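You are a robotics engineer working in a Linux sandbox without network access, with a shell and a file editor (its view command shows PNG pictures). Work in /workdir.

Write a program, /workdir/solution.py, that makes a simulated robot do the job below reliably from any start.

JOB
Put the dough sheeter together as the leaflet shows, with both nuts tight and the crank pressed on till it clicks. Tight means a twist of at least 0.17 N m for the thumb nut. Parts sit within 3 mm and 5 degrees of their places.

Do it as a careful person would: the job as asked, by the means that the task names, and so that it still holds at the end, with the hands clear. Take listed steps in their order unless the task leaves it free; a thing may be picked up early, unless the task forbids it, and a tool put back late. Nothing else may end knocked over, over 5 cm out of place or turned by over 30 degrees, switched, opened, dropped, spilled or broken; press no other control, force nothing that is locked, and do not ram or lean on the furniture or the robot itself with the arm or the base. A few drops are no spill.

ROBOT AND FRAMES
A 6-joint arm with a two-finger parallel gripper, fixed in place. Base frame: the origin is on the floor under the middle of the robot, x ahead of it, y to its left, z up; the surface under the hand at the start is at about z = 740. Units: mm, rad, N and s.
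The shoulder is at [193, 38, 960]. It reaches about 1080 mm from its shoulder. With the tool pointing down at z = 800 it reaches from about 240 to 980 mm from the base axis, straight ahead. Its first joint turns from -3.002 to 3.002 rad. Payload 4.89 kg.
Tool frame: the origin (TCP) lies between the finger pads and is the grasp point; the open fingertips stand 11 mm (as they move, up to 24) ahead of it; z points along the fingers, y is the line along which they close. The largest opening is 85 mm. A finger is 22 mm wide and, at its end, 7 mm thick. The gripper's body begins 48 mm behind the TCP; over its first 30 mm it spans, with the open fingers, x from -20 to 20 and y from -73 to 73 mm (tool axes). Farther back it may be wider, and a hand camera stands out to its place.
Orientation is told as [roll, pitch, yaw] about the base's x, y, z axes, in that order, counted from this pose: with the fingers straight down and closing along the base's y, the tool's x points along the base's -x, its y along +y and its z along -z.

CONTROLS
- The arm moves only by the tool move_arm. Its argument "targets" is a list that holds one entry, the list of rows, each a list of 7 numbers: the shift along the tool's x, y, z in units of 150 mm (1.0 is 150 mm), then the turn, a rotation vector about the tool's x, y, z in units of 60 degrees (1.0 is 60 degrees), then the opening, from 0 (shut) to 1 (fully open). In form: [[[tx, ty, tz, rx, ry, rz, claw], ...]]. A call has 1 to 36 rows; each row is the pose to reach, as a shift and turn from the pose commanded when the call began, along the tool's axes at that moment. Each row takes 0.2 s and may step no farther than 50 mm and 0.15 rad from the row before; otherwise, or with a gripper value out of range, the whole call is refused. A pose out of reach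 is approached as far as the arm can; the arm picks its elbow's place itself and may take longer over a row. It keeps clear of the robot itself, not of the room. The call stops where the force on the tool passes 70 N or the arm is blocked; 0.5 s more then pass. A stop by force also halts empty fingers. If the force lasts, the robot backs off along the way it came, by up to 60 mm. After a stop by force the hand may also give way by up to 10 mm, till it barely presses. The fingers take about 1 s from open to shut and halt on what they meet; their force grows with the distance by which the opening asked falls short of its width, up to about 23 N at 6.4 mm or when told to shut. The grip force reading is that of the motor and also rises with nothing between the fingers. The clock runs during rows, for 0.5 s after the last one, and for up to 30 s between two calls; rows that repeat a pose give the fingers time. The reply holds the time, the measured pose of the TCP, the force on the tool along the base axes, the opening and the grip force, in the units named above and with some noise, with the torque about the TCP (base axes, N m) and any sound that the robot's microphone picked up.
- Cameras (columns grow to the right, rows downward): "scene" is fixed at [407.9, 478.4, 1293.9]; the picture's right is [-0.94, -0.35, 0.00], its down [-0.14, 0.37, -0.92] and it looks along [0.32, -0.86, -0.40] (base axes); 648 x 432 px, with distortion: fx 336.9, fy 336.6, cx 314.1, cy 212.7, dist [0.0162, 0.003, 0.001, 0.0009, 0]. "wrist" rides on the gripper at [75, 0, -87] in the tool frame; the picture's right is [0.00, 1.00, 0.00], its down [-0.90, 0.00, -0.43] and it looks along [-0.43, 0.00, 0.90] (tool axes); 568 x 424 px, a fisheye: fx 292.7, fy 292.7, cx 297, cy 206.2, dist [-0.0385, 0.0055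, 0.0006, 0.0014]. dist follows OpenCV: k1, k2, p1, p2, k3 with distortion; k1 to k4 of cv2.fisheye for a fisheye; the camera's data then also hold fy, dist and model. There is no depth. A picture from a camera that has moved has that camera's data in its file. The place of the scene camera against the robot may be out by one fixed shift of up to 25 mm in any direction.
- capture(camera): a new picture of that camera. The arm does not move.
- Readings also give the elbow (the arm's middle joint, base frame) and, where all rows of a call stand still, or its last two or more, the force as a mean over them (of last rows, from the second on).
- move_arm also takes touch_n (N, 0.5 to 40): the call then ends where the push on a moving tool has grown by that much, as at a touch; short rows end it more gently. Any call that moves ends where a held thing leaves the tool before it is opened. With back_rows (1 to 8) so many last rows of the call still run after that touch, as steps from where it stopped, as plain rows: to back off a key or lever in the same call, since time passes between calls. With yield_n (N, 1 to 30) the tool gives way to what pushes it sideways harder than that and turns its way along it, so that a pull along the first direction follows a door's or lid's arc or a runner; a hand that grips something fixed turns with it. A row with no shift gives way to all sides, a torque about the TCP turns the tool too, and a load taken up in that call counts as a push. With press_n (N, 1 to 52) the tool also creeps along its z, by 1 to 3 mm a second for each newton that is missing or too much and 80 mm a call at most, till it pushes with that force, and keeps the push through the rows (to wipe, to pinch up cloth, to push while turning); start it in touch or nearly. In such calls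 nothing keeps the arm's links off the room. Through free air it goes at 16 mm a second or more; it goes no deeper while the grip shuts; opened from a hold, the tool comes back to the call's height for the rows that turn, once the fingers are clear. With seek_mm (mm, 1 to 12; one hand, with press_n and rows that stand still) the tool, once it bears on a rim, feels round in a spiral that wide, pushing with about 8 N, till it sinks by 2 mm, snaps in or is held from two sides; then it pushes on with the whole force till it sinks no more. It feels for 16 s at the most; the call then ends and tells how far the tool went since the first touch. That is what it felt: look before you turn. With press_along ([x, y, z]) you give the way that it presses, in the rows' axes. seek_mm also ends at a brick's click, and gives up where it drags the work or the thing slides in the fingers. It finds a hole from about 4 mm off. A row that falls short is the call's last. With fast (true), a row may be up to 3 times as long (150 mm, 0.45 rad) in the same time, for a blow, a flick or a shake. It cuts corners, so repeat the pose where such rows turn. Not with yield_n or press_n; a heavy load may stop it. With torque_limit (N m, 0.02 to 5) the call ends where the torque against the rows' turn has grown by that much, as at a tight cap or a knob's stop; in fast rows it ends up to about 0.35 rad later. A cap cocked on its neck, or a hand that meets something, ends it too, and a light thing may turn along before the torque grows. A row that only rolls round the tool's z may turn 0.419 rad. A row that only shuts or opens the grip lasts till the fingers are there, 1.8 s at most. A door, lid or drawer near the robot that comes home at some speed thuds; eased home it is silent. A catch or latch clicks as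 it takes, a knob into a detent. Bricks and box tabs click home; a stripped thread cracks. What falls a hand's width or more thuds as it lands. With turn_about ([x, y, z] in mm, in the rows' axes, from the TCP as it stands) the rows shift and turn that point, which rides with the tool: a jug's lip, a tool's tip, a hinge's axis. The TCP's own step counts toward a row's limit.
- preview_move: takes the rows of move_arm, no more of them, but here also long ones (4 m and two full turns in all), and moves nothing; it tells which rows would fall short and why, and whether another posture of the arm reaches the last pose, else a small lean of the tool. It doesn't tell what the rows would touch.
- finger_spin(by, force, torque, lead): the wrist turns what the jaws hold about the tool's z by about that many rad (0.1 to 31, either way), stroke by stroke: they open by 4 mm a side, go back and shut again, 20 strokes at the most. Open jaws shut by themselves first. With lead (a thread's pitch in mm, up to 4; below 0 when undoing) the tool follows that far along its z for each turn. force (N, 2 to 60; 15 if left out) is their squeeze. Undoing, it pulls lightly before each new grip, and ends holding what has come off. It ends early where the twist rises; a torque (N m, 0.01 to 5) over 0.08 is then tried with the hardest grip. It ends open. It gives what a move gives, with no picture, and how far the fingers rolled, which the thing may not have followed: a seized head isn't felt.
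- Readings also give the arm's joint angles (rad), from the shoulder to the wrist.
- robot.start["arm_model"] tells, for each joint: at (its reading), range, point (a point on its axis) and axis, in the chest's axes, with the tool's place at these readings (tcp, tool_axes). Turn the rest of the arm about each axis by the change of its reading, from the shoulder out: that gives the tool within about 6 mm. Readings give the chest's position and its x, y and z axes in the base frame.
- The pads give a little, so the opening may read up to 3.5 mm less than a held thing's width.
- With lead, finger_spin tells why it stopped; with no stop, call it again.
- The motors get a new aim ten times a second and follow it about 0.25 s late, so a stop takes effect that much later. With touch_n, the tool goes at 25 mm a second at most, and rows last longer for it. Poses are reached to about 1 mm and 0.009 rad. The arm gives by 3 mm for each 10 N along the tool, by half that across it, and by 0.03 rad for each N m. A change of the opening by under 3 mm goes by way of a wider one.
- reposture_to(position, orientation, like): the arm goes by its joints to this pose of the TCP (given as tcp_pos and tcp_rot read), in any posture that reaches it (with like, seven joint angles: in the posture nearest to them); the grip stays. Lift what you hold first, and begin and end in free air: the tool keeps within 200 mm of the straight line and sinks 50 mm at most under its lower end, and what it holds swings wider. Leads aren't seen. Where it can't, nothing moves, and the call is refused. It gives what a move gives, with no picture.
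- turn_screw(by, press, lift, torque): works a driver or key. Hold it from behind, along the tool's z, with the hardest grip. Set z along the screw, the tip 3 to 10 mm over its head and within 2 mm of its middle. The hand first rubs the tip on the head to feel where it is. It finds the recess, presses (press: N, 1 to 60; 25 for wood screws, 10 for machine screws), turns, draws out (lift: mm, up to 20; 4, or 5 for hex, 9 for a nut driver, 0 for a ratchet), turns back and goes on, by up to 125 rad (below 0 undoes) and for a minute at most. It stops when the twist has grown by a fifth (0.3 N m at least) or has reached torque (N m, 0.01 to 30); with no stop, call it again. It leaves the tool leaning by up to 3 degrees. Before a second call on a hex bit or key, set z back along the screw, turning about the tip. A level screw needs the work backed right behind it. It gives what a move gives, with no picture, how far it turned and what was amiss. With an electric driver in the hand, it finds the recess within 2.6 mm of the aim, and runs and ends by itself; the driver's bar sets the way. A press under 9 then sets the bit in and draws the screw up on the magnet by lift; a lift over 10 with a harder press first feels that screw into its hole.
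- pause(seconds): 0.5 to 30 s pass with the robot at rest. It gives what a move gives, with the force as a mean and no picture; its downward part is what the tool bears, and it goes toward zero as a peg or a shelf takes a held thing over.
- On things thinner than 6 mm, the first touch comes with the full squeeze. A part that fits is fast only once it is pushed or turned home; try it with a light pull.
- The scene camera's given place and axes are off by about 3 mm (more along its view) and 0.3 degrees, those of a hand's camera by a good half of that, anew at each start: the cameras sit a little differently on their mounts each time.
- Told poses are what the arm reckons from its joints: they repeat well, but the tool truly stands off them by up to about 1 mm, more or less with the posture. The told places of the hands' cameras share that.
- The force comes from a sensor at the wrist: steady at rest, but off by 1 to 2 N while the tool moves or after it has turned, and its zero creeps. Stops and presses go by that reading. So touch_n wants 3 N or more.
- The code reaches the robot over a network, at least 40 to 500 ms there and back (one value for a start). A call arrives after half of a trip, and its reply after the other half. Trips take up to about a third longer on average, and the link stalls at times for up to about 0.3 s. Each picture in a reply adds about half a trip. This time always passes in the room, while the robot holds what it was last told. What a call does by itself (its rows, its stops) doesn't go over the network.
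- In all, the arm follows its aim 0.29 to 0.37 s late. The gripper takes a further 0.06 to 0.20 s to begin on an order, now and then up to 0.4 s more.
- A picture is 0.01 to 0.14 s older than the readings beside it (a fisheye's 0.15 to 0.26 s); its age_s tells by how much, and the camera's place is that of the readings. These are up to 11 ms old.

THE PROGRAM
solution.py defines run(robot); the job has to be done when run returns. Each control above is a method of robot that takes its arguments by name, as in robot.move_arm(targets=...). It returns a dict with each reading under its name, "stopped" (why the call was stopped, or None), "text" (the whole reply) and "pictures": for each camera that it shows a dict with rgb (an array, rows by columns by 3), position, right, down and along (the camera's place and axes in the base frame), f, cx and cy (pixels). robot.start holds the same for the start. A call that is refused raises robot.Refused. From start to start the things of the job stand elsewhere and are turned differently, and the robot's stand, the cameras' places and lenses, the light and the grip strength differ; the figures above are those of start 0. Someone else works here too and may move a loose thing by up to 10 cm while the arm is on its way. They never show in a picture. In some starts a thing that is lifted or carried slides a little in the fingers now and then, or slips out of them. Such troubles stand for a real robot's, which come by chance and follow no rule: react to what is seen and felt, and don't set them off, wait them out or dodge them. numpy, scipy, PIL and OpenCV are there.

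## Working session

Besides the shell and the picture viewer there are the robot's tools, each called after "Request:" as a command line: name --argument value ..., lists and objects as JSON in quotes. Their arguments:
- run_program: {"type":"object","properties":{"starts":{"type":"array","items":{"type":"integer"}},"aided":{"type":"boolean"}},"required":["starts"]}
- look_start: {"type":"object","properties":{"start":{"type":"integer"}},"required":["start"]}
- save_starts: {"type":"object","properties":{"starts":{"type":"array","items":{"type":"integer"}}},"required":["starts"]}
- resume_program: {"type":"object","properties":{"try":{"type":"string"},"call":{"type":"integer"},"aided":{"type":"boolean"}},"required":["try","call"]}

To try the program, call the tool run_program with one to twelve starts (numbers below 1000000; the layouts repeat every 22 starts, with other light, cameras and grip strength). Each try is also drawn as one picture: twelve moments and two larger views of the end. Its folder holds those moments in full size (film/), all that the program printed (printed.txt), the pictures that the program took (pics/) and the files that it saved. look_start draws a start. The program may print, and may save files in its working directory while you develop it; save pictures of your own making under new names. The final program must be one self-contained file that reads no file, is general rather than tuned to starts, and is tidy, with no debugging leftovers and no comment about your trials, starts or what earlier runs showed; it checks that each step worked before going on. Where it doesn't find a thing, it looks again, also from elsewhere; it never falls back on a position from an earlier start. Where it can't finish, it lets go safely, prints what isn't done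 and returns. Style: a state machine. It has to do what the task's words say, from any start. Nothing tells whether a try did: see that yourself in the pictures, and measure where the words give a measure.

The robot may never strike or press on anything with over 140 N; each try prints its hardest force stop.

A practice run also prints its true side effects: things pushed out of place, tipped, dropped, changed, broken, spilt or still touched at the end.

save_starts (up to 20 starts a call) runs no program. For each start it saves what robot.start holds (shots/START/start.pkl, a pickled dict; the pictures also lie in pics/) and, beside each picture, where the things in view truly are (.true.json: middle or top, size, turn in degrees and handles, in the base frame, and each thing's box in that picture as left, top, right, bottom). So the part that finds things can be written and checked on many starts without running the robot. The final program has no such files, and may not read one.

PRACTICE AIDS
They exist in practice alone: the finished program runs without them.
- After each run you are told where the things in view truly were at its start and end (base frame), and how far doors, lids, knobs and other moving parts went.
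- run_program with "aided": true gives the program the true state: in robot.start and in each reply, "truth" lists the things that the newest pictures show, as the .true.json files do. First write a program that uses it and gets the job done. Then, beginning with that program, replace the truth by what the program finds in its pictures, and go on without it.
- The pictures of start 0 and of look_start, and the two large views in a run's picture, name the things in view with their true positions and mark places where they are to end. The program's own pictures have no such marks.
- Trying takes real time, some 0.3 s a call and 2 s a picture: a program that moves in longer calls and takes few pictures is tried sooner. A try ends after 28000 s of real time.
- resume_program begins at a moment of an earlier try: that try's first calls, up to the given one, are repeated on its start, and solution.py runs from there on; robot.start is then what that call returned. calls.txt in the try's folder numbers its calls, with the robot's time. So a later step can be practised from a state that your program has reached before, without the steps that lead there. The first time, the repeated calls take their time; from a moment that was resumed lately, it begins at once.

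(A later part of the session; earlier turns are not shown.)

Request:
run_program --starts '[0,24,25,26,27,28]'

```text
start 0: the program ran to its end; ended at 501 s after 177 calls; force stops 0; side effects: none; picture: runs/016_start0/film.png
truly, at the start (base frame, mm): feed table middle [756.0, -345.0, 789.0], turned -127.0 degrees; take-off table middle [663.0, -314.0, 772.0], turned -137.0 degrees; flour pan middle [441.0, -848.0, 751.0], turned -174.0 degrees; bed block middle [878.0, -218.0, 751.0], turned -4.0 degrees; bed block middle [271.0, -442.0, 751.0], turned 109.0 degrees; gap block middle [878.0, -363.0, 761.0], turned 41.0 degrees; gap block middle [223.0, -497.0, 761.0], turned -96.0 degrees; top block middle [350.0, -623.0, 750.0], turned 172.0 degrees; top block middle [152.0, -543.0, 750.0], turned -11.0 degrees; plain roller middle [656.0, -180.0, 774.0], turned -44.0 degrees; drive roller middle [592.0, -138.0, 774.0], turned -34.0 degrees; finger guard middle [391.0, -669.0, 776.0], turned -136.0 degrees; cap bar middle [166.0, -607.0, 746.0], turned 131.0 degrees; cap bar middle [109.0, -691.0, 746.0], turned 59.0 degrees; thumb nut middle [430.0, -279.0, 748.0], turned -2.0 degrees; thumb nut middle [332.0, -542.0, 748.0], turned -139.0 degrees
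truly, at the end (base frame, mm): feed table middle [756.0, -345.0, 789.0], turned -127.0 degrees; take-off table middle [663.0, -314.0, 772.0], turned -137.0 degrees; flour pan middle [441.0, -848.0, 751.0], turned -174.0 degrees; bed block middle [565.0, -375.0, 811.0], turned 45.0 degrees; gap block middle [425.0, -516.0, 843.0], turned 45.0 degrees; gap block middle [565.0, -376.0, 843.0], turned -135.0 degrees; top block middle [352.0, -632.0, 750.0], turned 171.0 degrees; top block middle [152.0, -543.0, 750.0], turned -11.0 degrees; plain roller middle [656.0, -180.0, 774.0], turned -46.0 degrees; drive roller middle [482.0, -458.0, 822.0], turned -45.0 degrees; finger guard middle [391.0, -669.0, 776.0], turned -136.0 degrees; cap bar middle [166.0, -607.0, 746.0], turned 131.0 degrees; cap bar middle [109.0, -691.0, 746.0], turned 59.0 degrees; thumb nut middle [430.0, -279.0, 748.0], turned -2.0 degrees; thumb nut middle [332.0, -542.0, 748.0], turned -139.0 degrees; crank middle [231.0, -758.0, 775.0], turned -90.0 degrees
right bed block: it has been moved
crank: it has slid in the fingers
crank: it has slid in the fingers
crank: it has slid in the fingers
crank: it has slid in the fingers
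Not done: the crank isn't in its place.
Not done: the flour pan isn't in its place.
Not done: the take-off table isn't in its place.
Not done: the feed table isn't in its place.
Not done: the plain roller isn't in its place.
Not done: the finger guard isn't in its place.
Not done: the left top block isn't in its place.
Not done: the right top block isn't in its place.
Not done: the left cap bar isn't in its place.
Not done: the right cap bar isn't in its place.
Not done: the left thumb nut isn't in its place.
Not done: the right thumb nut isn't in its place.

start 24: the program ran to its end; ended at 478 s after 156 calls; force stops 0; side effects: none; picture: runs/016_start24/film.png
truly, at the start (base frame, mm): feed table middle [777.0, -595.0, 789.0], turned 159.0 degrees; take-off table middle [692.0, -469.0, 772.0], turned -125.0 degrees; flour pan middle [268.0, -851.0, 751.0], turned 49.0 degrees; bed block middle [850.0, -364.0, 751.0], turned -33.0 degrees; bed block middle [289.0, -671.0, 751.0], turned -153.0 degrees; gap block middle [816.0, -511.0, 761.0], turned 50.0 degrees; gap block middle [337.0, -725.0, 761.0], turned 15.0 degrees; top block middle [348.0, -524.0, 750.0], turned 19.0 degrees; top block middle [116.0, -910.0, 750.0], turned -125.0 degrees; plain roller middle [593.0, -365.0, 774.0], turned -47.0 degrees; drive roller middle [531.0, -320.0, 774.0], turned -37.0 degrees; finger guard middle [367.0, -904.0, 776.0], turned -131.0 degrees; cap bar middle [156.0, -692.0, 746.0], turned 110.0 degrees; cap bar middle [167.0, -819.0, 746.0], turned -47.0 degrees; thumb nut middle [643.0, -674.0, 748.0], turned 46.0 degrees; thumb nut middle [535.0, -748.0, 748.0], turned 86.0 degrees
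truly, at the end (base frame, mm): feed table middle [500.0, -662.0, 803.0], turned 45.0 degrees; take-off table middle [421.0, -583.0, 786.0], turned -135.0 degrees; flour pan middle [460.0, -622.0, 765.0], turned 45.0 degrees; bed block middle [390.0, -693.0, 811.0], turned -135.0 degrees; bed block middle [530.0, -553.0, 811.0], turned -134.0 degrees; gap block middle [816.0, -511.0, 761.0], turned 50.0 degrees; gap block middle [337.0, -725.0, 761.0], turned 15.0 degrees; top block middle [348.0, -524.0, 750.0], turned 19.0 degrees; top block middle [116.0, -910.0, 750.0], turned -125.0 degrees; plain roller middle [593.0, -365.0, 774.0], turned -49.0 degrees; drive roller middle [452.0, -637.0, 825.0], turned -60.0 degrees; finger guard middle [367.0, -904.0, 776.0], turned -131.0 degrees; cap bar middle [156.0, -692.0, 746.0], turned 110.0 degrees; cap bar middle [167.0, -819.0, 746.0], turned -47.0 degrees; thumb nut middle [643.0, -674.0, 748.0], turned 46.0 degrees; thumb nut middle [655.0, -506.0, 748.0], turned 98.0 degrees
drive roller: it isn't in its place
drive roller: it isn't where it was
drive roller: the frame isn't in view
drive roller: the frame isn't in view
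Not done: the drive roller isn't in its place.
Not done: the left gap block isn't in its place.
Not done: the right gap block isn't in its place.
Not done: the plain roller isn't in its place.
Not done: the finger guard isn't in its place.
Not done: the left top block isn't in its place.
Not done: the right top block isn't in its place.
Not done: the left cap bar isn't in its place.
Not done: the right cap bar isn't in its place.
Not done: the left thumb nut isn't in its place.
Not done: the right thumb nut isn't in its place.
Not done: the crank isn't in its place.

start 25: the program ran to its end; ended at 935 s after 325 calls; force stops 0; side effects: none; picture: runs/016_start25/film.png
truly, at the start (base frame, mm): feed table middle [707.0, -425.0, 789.0], turned -48.0 degrees; take-off table middle [614.0, -517.0, 772.0], turned 51.0 degrees; flour pan middle [199.0, -746.0, 751.0], turned -136.0 degrees; bed block middle [546.0, -433.0, 751.0], turned -37.0 degrees; bed block middle [446.0, -638.0, 751.0], turned 107.0 degrees; gap block middle [740.0, -331.0, 761.0], turned -149.0 degrees; gap block middle [356.0, -806.0, 761.0], turned -123.0 degrees; top block middle [61.0, -849.0, 750.0], turned -94.0 degrees; top block middle [36.0, -739.0, 750.0], turned -73.0 degrees; plain roller middle [560.0, -267.0, 774.0], turned -62.0 degrees; drive roller middle [511.0, -207.0, 774.0], turned -52.0 degrees; finger guard middle [234.0, -799.0, 776.0], turned -137.0 degrees; cap bar middle [133.0, -520.0, 746.0], turned -125.0 degrees; cap bar middle [91.0, -653.0, 746.0], turned -110.0 degrees; thumb nut middle [236.0, -375.0, 748.0], turned 79.0 degrees; thumb nut middle [169.0, -607.0, 748.0], turned 170.0 degrees
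truly, at the end (base frame, mm): feed table middle [393.0, -556.0, 803.0], turned -135.0 degrees; take-off table middle [314.0, -476.0, 786.0], turned 45.0 degrees; bed block middle [284.0, -587.0, 811.0], turned -135.0 degrees; gap block middle [283.0, -586.0, 843.0], turned -135.0 degrees; top block middle [284.0, -586.0, 875.0], turned -135.0 degrees; plain roller middle [354.0, -516.0, 865.0], turned 135.0 degrees; drive roller middle [342.0, -528.0, 822.0], turned -45.0 degrees; finger guard middle [374.0, -537.0, 882.0], turned -135.0 degrees; cap bar middle [423.0, -447.0, 894.0], turned -135.0 degrees; cap bar middle [283.0, -587.0, 894.0], turned -135.0 degrees; thumb nut middle [403.0, -426.0, 908.0], turned 73.0 degrees; thumb nut middle [169.0, -607.0, 748.0], turned 170.0 degrees; crank middle [415.0, -707.0, 775.0], turned -21.0 degrees
left thumb nut: it isn't in its place
left thumb nut: it isn't where it was
left thumb nut: the frame isn't in view
left thumb nut: the frame isn't in view
left thumb nut: the frame isn't in view
Not done: the left thumb nut isn't in its place.
Not done: the right thumb nut isn't in its place.
Not done: the crank isn't in its place.

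start 26: the program ran to its end; ended at 518 s after 192 calls; force stops 0; side effects: sheeter guard is still touched; picture: runs/016_start26/film.png
truly, at the start (base frame, mm): feed table middle [703.0, -513.0, 789.0], turned -47.0 degrees; take-off table middle [616.0, -413.0, 772.0], turned -133.0 degrees; flour pan middle [247.0, -775.0, 751.0], turned -135.0 degrees; bed block middle [797.0, -404.0, 751.0], turned -130.0 degrees; bed block middle [482.0, -772.0, 751.0], turned 169.0 degrees; gap block middle [527.0, -707.0, 761.0], turned 152.0 degrees; gap block middle [101.0, -638.0, 761.0], turned -51.0 degrees; top block middle [121.0, -885.0, 750.0], turned -6.0 degrees; top block middle [151.0, -725.0, 750.0], turned 167.0 degrees; plain roller middle [563.0, -310.0, 774.0], turned -47.0 degrees; drive roller middle [501.0, -265.0, 774.0], turned -37.0 degrees; finger guard middle [254.0, -867.0, 776.0], turned -143.0 degrees; cap bar middle [225.0, -659.0, 746.0], turned -147.0 degrees; cap bar middle [324.0, -958.0, 746.0], turned 145.0 degrees; thumb nut middle [148.0, -600.0, 748.0], turned -145.0 degrees; thumb nut middle [260.0, -544.0, 748.0], turned -59.0 degrees
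truly, at the end (base frame, mm): feed table middle [463.0, -626.0, 803.0], turned -135.0 degrees; take-off table middle [385.0, -548.0, 786.0], turned 45.0 degrees; flour pan middle [424.0, -587.0, 765.0], turned -135.0 degrees; gap block middle [354.0, -657.0, 843.0], turned -135.0 degrees; gap block middle [495.0, -517.0, 843.0], turned 45.0 degrees; top block middle [121.0, -885.0, 750.0], turned -6.0 degrees; top block middle [151.0, -725.0, 750.0], turned 167.0 degrees; plain roller middle [424.0, -587.0, 865.0], turned 135.0 degrees; drive roller middle [413.0, -599.0, 822.0], turned -45.0 degrees; finger guard middle [445.0, -607.0, 924.0], turned -135.0 degrees; cap bar middle [225.0, -659.0, 746.0], turned -147.0 degrees; cap bar middle [324.0, -958.0, 746.0], turned 145.0 degrees; thumb nut middle [148.0, -600.0, 748.0], turned -145.0 degrees; thumb nut middle [260.0, -544.0, 748.0], turned -59.0 degrees; crank middle [55.0, -760.0, 775.0], turned -117.0 degrees; sheeter frame middle [424.0, -587.0, 825.0], turned -135.0 degrees
finger guard: it has slid in the fingers
finger guard: there is no way to set it down
finger guard: there is no way to set it down
finger guard: there is no way to set it down
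finger guard: there is no way to set it down
finger guard: there is no way to set it down
finger guard: there is no way to set it down
Not done: the finger guard isn't in its place.
Not done: the left top block isn't in its place.
Not done: the right top block isn't in its place.
Not done: the left cap bar isn't in its place.
Not done: the right cap bar isn't in its place.
Not done: the left thumb nut isn't in its place.
Not done: the right thumb nut isn't in its place.
Not done: the crank isn't in its place.

start 27: the program ran to its end; ended at 997 s after 308 calls; force stops 0; side effects: none; picture: runs/016_start27/film.png
truly, at the start (base frame, mm): feed table middle [874.0, -367.0, 789.0], turned -131.0 degrees; take-off table middle [762.0, -337.0, 772.0], turned 43.0 degrees; flour pan middle [410.0, -717.0, 751.0], turned -122.0 degrees; bed block middle [778.0, -461.0, 751.0], turned -2.0 degrees; bed block middle [398.0, -449.0, 751.0], turned -121.0 degrees; gap block middle [1042.0, -355.0, 761.0], turned -123.0 degrees; gap block middle [639.0, -701.0, 761.0], turned -106.0 degrees; top block middle [361.0, -578.0, 750.0], turned 21.0 degrees; top block middle [539.0, -892.0, 750.0], turned 14.0 degrees; plain roller middle [715.0, -264.0, 774.0], turned -48.0 degrees; drive roller middle [654.0, -218.0, 774.0], turned -38.0 degrees; finger guard middle [454.0, -790.0, 776.0], turned -140.0 degrees; cap bar middle [143.0, -697.0, 746.0], turned 3.0 degrees; cap bar middle [320.0, -673.0, 746.0], turned 124.0 degrees; thumb nut middle [695.0, -604.0, 748.0], turned -6.0 degrees; thumb nut middle [257.0, -531.0, 748.0], turned -159.0 degrees
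truly, at the end (base frame, mm): feed table middle [606.0, -556.0, 803.0], turned 45.0 degrees; take-off table middle [527.0, -476.0, 786.0], turned -135.0 degrees; flour pan middle [566.0, -516.0, 765.0], turned -135.0 degrees; bed block middle [496.0, -587.0, 811.0], turned 45.0 degrees; bed block middle [636.0, -446.0, 811.0], turned -135.0 degrees; gap block middle [496.0, -586.0, 843.0], turned -135.0 degrees; gap block middle [636.0, -446.0, 843.0], turned -135.0 degrees; top block middle [636.0, -446.0, 875.0], turned 45.0 degrees; top block middle [496.0, -586.0, 875.0], turned 45.0 degrees; plain roller middle [566.0, -516.0, 865.0], turned 135.0 degrees; drive roller middle [555.0, -528.0, 822.0], turned -45.0 degrees; finger guard middle [585.0, -536.0, 882.0], turned -135.0 degrees; cap bar middle [636.0, -446.0, 894.0], turned 45.0 degrees; cap bar middle [495.0, -586.0, 894.0], turned -135.0 degrees; thumb nut middle [695.0, -604.0, 748.0], turned -6.0 degrees; thumb nut middle [615.0, -426.0, 908.0], turned -135.0 degrees
left thumb nut: it isn't in its place
left thumb nut: it isn't where it was
left thumb nut: the frame isn't in view
left thumb nut: the frame isn't in view
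left thumb nut: the frame isn't in view
Not done: the left thumb nut isn't in its place.
Not done: the right thumb nut isn't in its place.
Not done: the crank isn't in its place.

start 28: the program ran to its end; ended at 529 s after 180 calls; force stops 0; side effects: sheeter guard is still touched; picture: runs/016_start28/film.png
truly, at the start (base frame, mm): feed table middle [561.0, -608.0, 789.0], turned -141.0 degrees; take-off table middle [644.0, -383.0, 772.0], turned -21.0 degrees; flour pan middle [258.0, -705.0, 751.0], turned -131.0 degrees; bed block middle [768.0, -288.0, 751.0], turned 135.0 degrees; bed block middle [427.0, -785.0, 751.0], turned 119.0 degrees; gap block middle [788.0, -440.0, 761.0], turned -42.0 degrees; gap block middle [328.0, -361.0, 761.0], turned 164.0 degrees; top block middle [121.0, -792.0, 750.0], turned -61.0 degrees; top block middle [39.0, -807.0, 750.0], turned -24.0 degrees; plain roller middle [583.0, -227.0, 774.0], turned -44.0 degrees; drive roller middle [518.0, -186.0, 774.0], turned -34.0 degrees; finger guard middle [318.0, -778.0, 776.0], turned -135.0 degrees; cap bar middle [191.0, -477.0, 746.0], turned 116.0 degrees; cap bar middle [151.0, -664.0, 746.0], turned 66.0 degrees; thumb nut middle [178.0, -587.0, 748.0], turned -27.0 degrees; thumb nut middle [433.0, -710.0, 748.0], turned -41.0 degrees
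truly, at the end (base frame, mm): feed table middle [464.0, -556.0, 803.0], turned 45.0 degrees; take-off table middle [385.0, -477.0, 786.0], turned -135.0 degrees; flour pan middle [424.0, -516.0, 765.0], turned -135.0 degrees; bed block middle [495.0, -446.0, 811.0], turned 45.0 degrees; gap block middle [354.0, -586.0, 843.0], turned -135.0 degrees; gap block middle [495.0, -446.0, 843.0], turned -135.0 degrees; top block middle [121.0, -792.0, 750.0], turned -61.0 degrees; plain roller middle [424.0, -516.0, 865.0], turned 135.0 degrees; drive roller middle [413.0, -528.0, 822.0], turned -45.0 degrees; finger guard middle [444.0, -535.0, 924.0], turned -135.0 degrees; cap bar middle [191.0, -477.0, 746.0], turned 116.0 degrees; cap bar middle [151.0, -664.0, 746.0], turned 66.0 degrees; thumb nut middle [178.0, -587.0, 748.0], turned -27.0 degrees; thumb nut middle [433.0, -710.0, 748.0], turned -41.0 degrees; crank middle [34.0, -673.0, 775.0], turned -154.0 degrees; sheeter frame middle [424.0, -516.0, 825.0], turned -135.0 degrees
finger guard: it has slid in the fingers
finger guard: there is no way to set it down
finger guard: there is no way to set it down
finger guard: there is no way to set it down
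finger guard: there is no way to set it down
finger guard: there is no way to set it down
finger guard: there is no way to set it down
Not done: the finger guard isn't in its place.
Not done: the left top block isn't in its place.
Not done: the right top block isn't in its place.
Not done: the left cap bar isn't in its place.
Not done: the right cap bar isn't in its place.
Not done: the left thumb nut isn't in its place.
Not done: the right thumb nut isn't in its place.
Not done: the crank isn't in its place.
```

```bash
cd /workdir/runs; tail -qn1 016_*/log.txt
```

```text
END mount (-1.10  2.18 -2.91 |-0.08 -0.07  0.03) calls 177 cpu 58 wall 587 left 12
END mount ( 1.50  0.31 -0.79 |-0.08  0.11 -0.06) calls 156 cpu 62 wall 497 left 12
END mount (-0.24 -0.26 -0.42 |-0.04 -0.12  0.02) calls 325 cpu 78 wall 1199 left 3
END mount (-0.52  0.91  0.28 |-0.10  0.20 -0.20) calls 192 cpu 60 wall 574 left 8
END mount (-0.10  0.09 -0.36 |-0.01  0.15  0.23) calls 308 cpu 77 wall 1296 left 3
END mount ( 0.38  0.81 -0.03 |-0.36 -0.03  0.01) calls 180 cpu 59 wall 598 left 8
```

```bash
cd /workdir; ls; ls dev dev/src runs; wc -l dev/src/*.py; cat dev/mk.sh; cat dev/x1.py
```

```text
__pycache__
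dev
pics
runs
shots
solution.py
start0
v
dev:
crop.py
dv.py
ed.py
lay.py
lib0.py
m1.py
m2.py
m3.py
m4.py
m5.py
m6.py
m7.py
meas.py
mk.sh
mont.py
sh.py
sheet.py
src
t1.py
t10.py
t2.py
t3.py
t4.py
t5.py
t6.py
t7.py
t8.py
t9.py
x1.py

dev/src:
1_geometry.py
2_things.py
3_vision.py
4_arm.py
5_room.py
6_planner.py
7_job.py
8_run.py
9_dev.py

runs:
002_start1
004_start0
005_start0
006_start0
007_start0
008_start0
008_start1
008_start10
008_start11
008_start2
008_start3
008_start4
008_start5
008_start6
008_start7
008_start8
008_start9
009_start12
009_start13
009_start14
009_start16
009_start17
009_start19
009_start21
009_start4
009_start7
010_start16
011_start16
012_start16
013_start0
013_start12
013_start16
014_start0
014_start14
015_start0
016_start0
016_start24
016_start25
016_start26
016_start27
016_start28
  200 dev/src/1_geometry.py
  232 dev/src/2_things.py
  270 dev/src/3_vision.py
  159 dev/src/4_arm.py
  150 dev/src/5_room.py
  141 dev/src/6_planner.py
  291 dev/src/7_job.py
    3 dev/src/8_run.py
   86 dev/src/9_dev.py
 1532 total
#!/bin/bash
# dev build; extra lines from stdin args
cd /workdir; cat dev/src/[1-9]*.py > solution.py; for a in "$@"; do if [ -f "$a" ]; then cat "$a" >> solution.py; else echo "$a" >> solution.py; fi; done; python -m py_compile solution.py && wc -l solution.py
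_run = run
def run(robot):
    global STOP
    if abs(robot.start['tcp_pos'][0] - 323.9) < 1:
        STEPS.sort(key=lambda s: s.kind not in (BED_BLOCK, DRIVE_ROLLER, GAP_BLOCK, CRANK))
        STOP = lambda job, name: job.step.kind is FLOUR_PAN
    _run(robot)
def press_on(self):
    a = self.arm; w = self.way_out()
    a.move(self.goal(24)); a.feel(self.goal(-5), 4, 1); print('height %.1f' % self.height())
    a.picture()
    a.press(-w, 10, 3, seek_mm=3); print('height %.1f' % self.height())
    for f in (15, 20, 30, 40):
        a.press(-w, f, 8); print(f, 'height %.1f' % self.height(), a.reply.get('heard'))
        if a.reply.get('heard') or not self.holding(): break
    a.picture()
    self.release(); a.picture()
    for v in list(viewpoints(self.part, self.room, self.arm.camera, (35, 10), (0, 70), [270]))[:3]: self.picture_from(v)
Assembly.press_on = press_on
MOST_SETBACKS = 4
```

```bash
cd /workdir; cat dev/src/1_geometry.py dev/src/2_things.py
```

```text
"""Puts the dough sheeter together as its leaflet shows.

The hand's camera finds every thing by its colour and then fits the edges of its shape to the
picture. A planner chooses grips that are in reach and clear of the things around. A state machine
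(class Assembly) takes the parts in the leaflet's order and checks each by sight and by touch.

Units are mm, N and degrees. A pose is a 4 x 4 matrix. The frame's axes are: x to the right as seen
from its yellow label, y to the back, z up from the table.
"""
import itertools
from collections import Counter
from dataclasses import dataclass, field
from functools import cached_property

import cv2
import numpy as np
from scipy.spatial.transform import Rotation

# --------------------------------------------------------------------------------------- geometry

X, Y, Z = np.eye(3)
SAME = np.eye(4)
inverse = np.linalg.inv
norm = np.linalg.norm


def shift(vector):
    pose = np.eye(4)
    pose[:3, 3] = vector
    return pose


def turn(axis, degrees):
    pose = np.eye(4)
    pose[:3, :3] = cv2.Rodrigues(np.radians(degrees) * np.asarray(axis, float))[0]
    return pose


def twist(step):
    """The pose that shifts by step[:3] and turns by the rotation vector step[3:]."""
    return shift(step[:3]) @ turn(step[3:], 1)


def about(pivot, motion):
    """A motion that is given in the pivot's axes, as a motion in the base's axes."""
    return pivot @ motion @ inverse(pivot)


def origin(pose):
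    return pose[:3, 3]


def rotation_vector(pose):
    return Rotation.from_matrix(pose[:3, :3]).as_rotvec(degrees=True)


def apply(pose, points):
    return np.asarray(points) @ pose[:3, :3].T + pose[:3, 3]


def apart(first, second):
    """The distance and the angle between two poses."""
    return norm(origin(first) - origin(second)), norm(rotation_vector(inverse(first) @ second))


def wrap(degrees):
    return (degrees + 180) % 360 - 180


@dataclass
class Boxes:
    """A set of boxes, each turned in its own way."""
    centres: np.ndarray
    axes: np.ndarray
    halves: np.ndarray

    @staticmethod
    def between(limits):
        """From rows of (x0, x1, y0, y1, z0, z1)."""
        limits = np.reshape(limits, (-1, 3, 2)).astype(float)
        return Boxes(limits.mean(2), np.tile(np.eye(3), (len(limits), 1, 1)), np.ptp(limits, axis=2) / 2)

    @staticmethod
    def joined(sets):
        return Boxes(*(np.concatenate(column) for column in zip(*((s.centres, s.axes, s.halves) for s in sets))))

    def at(self, pose):
        return Boxes(apply(pose, self.centres), pose[:3, :3] @ self.axes, self.halves)

    def lattice(self, fractions):
        """For each box, the points at these fractions of its half sizes."""
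        steps = np.array(list(itertools.product(fractions, repeat=3)))
        return self.centres[:, None] + (steps * self.halves[:, None]) @ self.axes.transpose(0, 2, 1)

    @cached_property
    def spans(self):
        return np.einsum("nij,nj->ni", abs(self.axes), self.halves)

    def gap(self, other, enough=25.0):
        """The least gap to the other boxes along a separating axis; below 0 where they overlap."""
        offsets = other.centres[None] - self.centres[:, None]
        mine, theirs = np.nonzero((abs(offsets) - self.spans[:, None] - other.spans[None]).max(2) < enough)
        if not len(mine):
            return enough
        a, b = self.axes[mine].transpose(0, 2, 1), other.axes[theirs].transpose(0, 2, 1)
        axes = np.concatenate([a, b, np.cross(a[:, :, None], b[:, None]).reshape(-1, 9, 3) + 1e-9], axis=1)
        axes /= norm(axes, axis=2, keepdims=True)
        gaps = (abs(axes @ offsets[mine, theirs, :, None])
                - abs(axes @ self.axes[mine]) @ self.halves[mine, :, None]
                - abs(axes @ other.axes[theirs]) @ other.halves[theirs, :, None])
        return min(enough, gaps.max(1).min())


class Shape:
    """A solid of boxes and cylinders along the axes, with the edges that a camera sees on it.

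    Boxes are (x0, x1, y0, y1, z0, z1); the smooth ones show no edges. Cylinders and holes are
    (one end, other end, radius). Lines are further edges, as pairs of points.
    """

    def __init__(self, boxes=(), cylinders=(), holes=(), lines=(), smooth=(), spacing=2.0):
        self.spacing = spacing
        self.limits = np.sort(np.reshape([*boxes, *smooth], (-1, 3, 2)).astype(float))
        self.cylinders = [self._rod(*cylinder) for cylinder in cylinders]
        around = [np.c_[a - r * (1 - abs(axis)), a + length * axis + r * (1 - abs(axis))]
                  for a, axis, length, r in self.cylinders]
        self.hull = Boxes.between([*self.limits, *around])
        self.corners = self.hull.lattice((-1, 1)).reshape(-1, 3)
        self.middle = (self.corners.min(0) + self.corners.max(0)) / 2
        self.radius = norm(self.corners - self.middle, axis=1).max()
        holes = [self._rod(*hole) for hole in holes]
        edges = [self._line(a, b) for a, b in lines]
        edges += [self._box_edges(limits, holes) for limits in self.limits[:len(boxes)]]
        edges += [self._rims(*cylinder) for cylinder in self.cylinders]
        for hole in holes:
            rims = self._rims(*hole)
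            edges.append(rims[(abs(rims[:, None, :3] - self.hull.centres) < self.hull.halves + 0.01).all(2).any(1)])
        self.fixed_edges = np.vstack(edges)

    @staticmethod
    def _rod(a, b, radius):
        along = np.subtract(b, a, dtype=float)
        return np.array(a, float), along / norm(along), norm(along), radius

    def _line(self, a, b):
        """Rows of (point, direction) along a line."""
        along = np.subtract(b, a, dtype=float)
        count = max(1, int(norm(along) / self.spacing))
        points = a + np.outer((np.arange(count) + 0.5) / count, along)
        return np.c_[points, np.tile(along / norm(along), (count, 1))]

    def _rims(self, start, axis, length, radius):
        count = max(12, int(2 * np.pi * radius / self.spacing))
        angles = (np.arange(count) + 0.5) * 2 * np.pi / count
        out = np.outer(np.cos(angles), np.roll(axis, 1)) + np.outer(np.sin(angles), np.roll(axis, 2))
        return np.vstack([np.c_[start + end * axis + radius * out, np.cross(axis, out)] for end in (0, length)])

    def _box_edges(self, limits, holes):
        """The box's edges, less those that lie flush with another box or in a hole."""
        pairs = itertools.combinations(itertools.product(*limits), 2)
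        edges = np.vstack([self._line(a, b) for a, b in pairs if np.not_equal(a, b).sum() == 1])
        points, u, v = edges[:, :3], np.roll(edges[:, 3:], 1, 1), np.roll(edges[:, 3:], 2, 1)
        probes = np.array([points + 0.05 * (i * u + j * v) for i in (1, -1) for j in (1, -1)])[:, :, None]
        filled = ((probes > self.limits[..., 0]) & (probes < self.limits[..., 1])).all(3).any(2)
        keep = filled.sum(0) % 2 == 1
        for start, axis, _, radius in holes:
            keep &= norm(np.cross(points - start, axis), axis=1) > radius
        return edges[keep]

    def hides(self, points, eye, margin=-0.15):
        """For each point, whether the solid (grown by the margin) lies between it and the eye."""
        rays = eye - points + 1e-9
        low = (self.limits[..., 0] - margin - points[:, None]) / rays[:, None]
        high = (self.limits[..., 1] + margin - points[:, None]) / rays[:, None]
        spans = [(np.minimum(low, high).max(2).T, np.maximum(low, high).min(2).T)]
        for start, axis, length, radius in self.cylinders:
            across, heading = np.cross(points - start, axis), np.cross(rays, axis)
            square = (heading ** 2).sum(1)
            nearest = -(across * heading).sum(1) / square
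            half = np.sqrt(np.maximum(nearest ** 2 - ((across ** 2).sum(1) - (radius + margin) ** 2) / square, 0))
            ends = (np.array([[-margin], [length + margin]]) - (points - start) @ axis) / (rays @ axis)
            spans.append((np.maximum(nearest - half, ends.min(0)), np.minimum(nearest + half, ends.max(0))))
        enter, leave = (np.vstack(column) for column in zip(*spans))
        return ((leave > np.maximum(enter, 0)) & (enter < 1)).any(0)

    def edges(self, eye):
        """Rows of (point, direction) on the edges and outlines that are seen from the eye."""
        edges = [self.fixed_edges]
        for start, axis, length, radius in self.cylinders:
            side = np.cross(axis, eye - start)
            ratio = radius / max(norm(side), 1e-9)
            if ratio < 1:
                side /= norm(side)
                for sign in (1, -1):
                    foot = start + radius * (ratio * np.cross(side, axis) + sign * np.sqrt(1 - ratio ** 2) * side)
                    edges.append(self._line(foot, foot + length * axis))
        edges = np.vstack(edges)
        return edges[~self.hides(edges[:, :3], eye)]


# ------------------------------------------------------------------------------------- the things

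TABLE_TOP = 740.0


@dataclass(eq=False)
class Grip:
    tool: np.ndarray  # the tool's pose in the part's axes
    width: float
    cost: float


@dataclass(eq=False)
class Kind:
    """What is known of a kind of thing before it is seen."""
    name: str
    colour: str
    shape: Shape
    symmetries: list = field(default_factory=lambda: [SAME])
    pinches: tuple = ()  # (closing axis, width, point between the pads, fingertips' reach beyond it, cost)
    toppled: tuple = ()  # the turns that it can rest in, other than upright
    stand: Shape = None  # what it is delivered on, in its own axes
    patch: Boxes = None  # where to look for its colour, if not all over
    mark: tuple = None  # (colour, points) that tell its ends apart
    travel: float = 0.0  # how far it goes in its guides before it is seated
    fall: float = 0.0  # how much of that it may slide by itself, where the hand can't follow

    @cached_property
    def rests(self):
        """Its poses over a point of the table; the first is the one it is delivered in."""
        lowest = (self.stand or self.shape).corners[:, 2].min()
        return [shift(-lowest * Z)] + [shift(-apply(way, self.shape.corners)[:, 2].min() * Z) @ way
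                                       for way in self.toppled]

    @cached_property
    def alike(self):
        """The motions that leave it as it is: its symmetries, about its middle."""
        return [about(shift(self.shape.middle), way) for way in self.symmetries]

    def reversible(self, rest):
        """Whether, resting so, it looks the same end for end."""
        return any(np.allclose((turn(Z, 180) @ rest)[:3, :3], (rest @ way)[:3, :3]) for way in self.symmetries)

    @cached_property
    def grips(self):
        """Each pinch from every side on which the hand is clear of the part itself."""
        grips = []
        for (axis, width, point, reach, cost), sign in itertools.product(self.pinches, (1, -1)):
            for angle in range(0, 360, 15):
                along = apply(turn(axis, angle), np.roll(axis, 1))
                tool = shift(point + (reach - fingertip(width)) * along)
                tool[:3, :3] = np.c_[np.cross(sign * axis, along), sign * axis, along]
                if hand(width + 4).at(tool).gap(self.shape.hull) > 1:
                    grips.append(Grip(tool, width, cost))
        return grips


def mirrored(*boxes):
    """The boxes and their mirror images in x."""
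    return [(sign * box[0], sign * box[1], *box[2:]) for box in boxes for sign in (1, -1)]


def fourfold(x0, x1, y0, y1, z0, z1):
    """The box and its mirror images in x and y."""
    return mirrored((x0, x1, y0, y1, z0, z1), (x0, x1, -y0, -y1, z0, z1))


def rectangle(x0, x1, y0, y1, z):
    corners = [(x0, y0, z), (x1, y0, z), (x1, y1, z), (x0, y1, z)]
    return list(zip(corners, corners[1:] + corners[:1]))


def turns(axis, step):
    return [turn(axis, angle) for angle in range(0, 360, step)]


def both_ways(poses):
    return [turn(Z, angle) @ pose for angle in (0, 180) for pose in poses]


def table_kind(name, colour, height):
    deck = height - 12
    shape = Shape([*mirrored((74, 78, -28.75, 28.75, 0, height)), (-74, 74, -28.75, 28.75, deck - 8, deck)], spacing=3)
    pinches = [(Y, 58, (x, 0, deck - 4), 16, abs(x) / 10) for x in (0, 12, -12)]
    return Kind(name, colour, shape, turns(Z, 180), pinches, (turn(X, 90), turn(X, 180)), travel=10)


def block_kind(name, colour, height, grooves, depth, travel, fall):
    shape = Shape([(-12, 12, -14.4, 14.4, 0, height), *fourfold(6.75, 12, 14.4, 21, 0, height)],
                  holes=[((-12, 0, z), (12, 0, z), 6.3) for z in grooves],
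                  lines=[((-12, y, z), (12, y, z)) for z in grooves for y in (-6.3, 6.3)], spacing=1.5)
    middle = (0, 0, height / 2)
    pinches = [(X, 24, (0, 0, height - 7), depth - 7, 0), (X, 24, middle, 5, 1), (Y, 42, middle, 5, 1),
               (Y, 42, (0, 0, height - 7), 4, 2), (Z, height, middle, 5, 1)]
    toppled = [turn(Y, 90), turn(X, 90)]
    if len(grooves) == 2:
        return Kind(name, colour, shape, both_ways(turns(X, 180)), pinches, toppled, travel=travel, fall=fall)
    return Kind(name, colour, shape, turns(Z, 180), pinches, toppled + [turn(X, 180)], travel=travel, fall=fall)


def roller_kind(name, shaft_end, bare, travel, fall):
    shape = Shape(cylinders=[((-85, 0, 0), (85, 0, 0), 20), ((-116, 0, 0), (-85, 0, 0), 6),
                             ((85, 0, 0), (shaft_end, 0, 0), 6)], spacing=3)
    cradle = Shape([(-108, 108, -38, 38, -34, -23), *mirrored((87, 99, -16, 16, -23, 0))])
    symmetries = turns(X, 5) if shaft_end > 116 else both_ways(turns(X, 5))
    kind = Kind(name, "pale", shape, symmetries, toppled=[SAME], stand=cradle,
                mark=("grey", [(x, 0, 0) for x in bare]), travel=travel, fall=fall)
    kind.grips = [Grip(shift((x, 0, fingertip(40) - reach)) @ way, 40, cost + abs(x) / 6)
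                  for reach, cost in ((13, 0), (8, 1)) for x in (0, 12, -12) for way in both_ways([turn(X, 180)])]
    return kind


def fingertip(opening):
    """How far the fingertips stand ahead of the TCP."""
    return float(np.interp(opening, (25, 40, 60, 85), (24, 23, 19, 11)))


def hand(opening):
    """The gripper and its camera in the tool's axes."""
    tip, inner = fingertip(opening), opening / 2
    boxes = [(-20, 20, -38, 38, -96, -48), (-38, 38, -38, 38, -200, -90),
             (62, 100, -16, 16, -122, -85), (-58, 62, -18, 18, -135, -82)]
    for sign in (1, -1):
        boxes += [(-11, 11, sign * inner, sign * (inner + 7), tip - 38, tip),
                  (-11, 11, sign * inner, sign * (inner + 13), tip - 45, tip - 8),
                  (-19.5, 19.5, sign * max(inner - 8, 9), sign * (inner + 32), tip - 62, tip - 42),
                  (-19.5, 19.5, sign * 9, sign * (63 + opening / 8.5), -96, tip - 55)]
    return Boxes.between(boxes)


UPRIGHT_X, STUD_Y = 99, -29
FRAME = Kind("frame", "teal", Shape(
    [(-115, 115, -100, 100, 1, 13), *mirrored((93, 105, -42, 42, 13, 60)), *fourfold(93, 105, 15.2, 42, 60, 148)],
    cylinders=[((x, y, 148), (x, y, top), 3) for x in (UPRIGHT_X, -UPRIGHT_X)
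               for y, top in ((STUD_Y, 170), (-STUD_Y, 163))],
    lines=rectangle(-45, 45, -97, -85, 14.5),
    smooth=[*mirrored((87, 92.9, 23, 34, 112, 147)), *fourfold(71, 82, 23, 89, 13, 22), (-84, 84, -23, 23, 0, 19)],
    spacing=3), mark=("yellow", [(x, -91, 14) for x in (-35, -12, 12, 35)]))
LEAFLET_LEAN = shift(2 * Z) @ turn(X, -29)
LEAFLET = Kind("leaflet", "pale", Shape([(-210, 210, 0, 1, 0, 297)], spacing=8),
               patch=Boxes.between((-210, 210, 0, 120, 0, 2)).at(inverse(LEAFLET_LEAN)),
               stand=Shape([(-220, 220, -8, 150, 0, 310)]))
LEAFLET.rests = [LEAFLET_LEAN]

FLOUR_PAN = Kind(
    "flour pan", "pale",
    Shape([(-80, 80, -19, 19, 0, 3)], lines=rectangle(-80, 80, -19, 19, 22) + rectangle(-77, 77, -16, 16, 3),
          smooth=[*mirrored((77, 80, -19, 19, 3, 22)), *fourfold(0, 77, 16, 19, 3, 22)], spacing=3),
    turns(Z, 180),
    [(Y, 38, (x, 0, 15), 6, abs(x) / 10) for x in (0, 14, -14)] + [(Z, 22, (0, 0, 11), 0, 2)],
    [turn(X, 90), turn(X, 180)], patch=Boxes.between((-80, 80, -19, 19, 0, 22)), travel=5)
TAKE_OFF_TABLE = table_kind("take-off table", "orange", 64)
FEED_TABLE = table_kind("feed table", "blue", 98)
BED_BLOCK = block_kind("bed block", "pale", 22, grooves=[22], depth=11, travel=88, fall=10)
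GAP_BLOCK = block_kind("gap block", "green", 43, grooves=[0, 43], depth=18, travel=66, fall=0)
TOP_BLOCK = block_kind("top block", "red", 21, grooves=[0], depth=9, travel=23, fall=10)
DRIVE_ROLLER = roller_kind("drive roller", 150, bare=(124, 130, 136, 142), travel=72, fall=12)
PLAIN_ROLLER = roller_kind("plain roller", 116, bare=(-109, -102, 102, 109), travel=29, fall=0)
FINGER_GUARD = Kind(
    "finger guard", "yellow", Shape([(-92, 92, -1.5, 1.5, 0, 30), (-25, 25, -6, 6, 26, 52)], spacing=3),
    turns(Z, 180), [(Y, 12, (0, 0, 42), 7, 0), (X, 50, (0, 0, 43), 3, 2)], [turn(X, 90)],
    stand=Shape([(-85, 85, -18, 18, -10, 0), *mirrored((54, 66, -9, 9, 0, 10))]), travel=33)
CAP_BAR = Kind(
    "cap bar", "pale",
    Shape([(-12, 12, -42, 42, 0, 12)], holes=[((0, y, 0), (0, y, 12), 3.7) for y in (STUD_Y, -STUD_Y)], spacing=1.5),
    both_ways(turns(Y, 180)), [(X, 24, (0, 0, 7), 5, 0), (X, 24, (0, 0, 9), 0, 1), (Z, 12, (0, 0, 6), 0, 1)],
    [turn(Y, 90)], travel=22)
THUMB_NUT = Kind(
    "thumb nut", "yellow",
    Shape(cylinders=[((0, 0, 5), (0, 0, 16), 11.4), ((0, 0, 0), (0, 0, 5), 7)],
          holes=[((0, 0, 0), (0, 0, 16), 3.4)], spacing=1.5),
    turns(Z, 15), [(Y, 23, (0, 0, 10), 6, 0), (Y, 23, (0, 0, 11), 2, 1)], [turn(X, 180)], travel=10)
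CRANK = Kind(
    "crank", "dark",
    Shape([(0, 56, -8, 8, 0, 12)], cylinders=[((0, 0, 0), (0, 0, 23), 13), ((56, 0, 14), (56, 0, 65), 10.5)]),
    pinches=[(Y, 26, (0, 0, 14), 5, 0)], patch=Boxes.between([(-12, 12, -12, 12, 0, 23), (0, 46, -8, 8, 0, 12)]),
    travel=18)


@dataclass(eq=False)
class Step:
    """One part of the leaflet and its seat, in the frame's axes."""
    name: str
    kind: Kind
    seat: np.ndarray


def one(kind, seat):
    return [Step(kind.name, kind, seat)]


def pair(kind, y, z):
    return [Step(f"{side} {kind.name}", kind, shift((x, y, z)))
            for side, x in (("left", -UPRIGHT_X), ("right", UPRIGHT_X))]


STEPS = [*one(FLOUR_PAN, shift((0, 0, 14))),
         *one(TAKE_OFF_TABLE, shift((0, -56, 14))),
         *one(FEED_TABLE, shift((0, 56, 14))),
         *pair(BED_BLOCK, 0, 60),
         *one(DRIVE_ROLLER, shift((0, 0, 82))),
         *pair(GAP_BLOCK, 0, 82),
         *one(PLAIN_ROLLER, shift((0, 0, 125))),
         *one(FINGER_GUARD, shift((0, 28.5, 114))),
         *pair(TOP_BLOCK, 0, 125),
         *pair(CAP_BAR, 0, 148),
         *pair(THUMB_NUT, STUD_Y, 160),
         *one(CRANK, shift((132, 0, 82)) @ turn(Y, 90))]


@dataclass(eq=False)
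class Thing:
    """A thing of the room, as last seen."""
    kind: Kind
    pose: np.ndarray
    score: float = 0.0
    handled: bool = False
    upset: bool = False  # whether it has fallen or been knocked, so that it may rest in any way

    @property
    def middle(self):
        return apply(self.pose, self.kind.shape.middle)

    @property
    def hull(self):
        return self.kind.shape.hull.at(self.pose)

    def hides(self, points, eye):
        local = inverse(self.pose)
        return self.kind.shape.hides(apply(local, points), apply(local, eye), margin=0.3)
```

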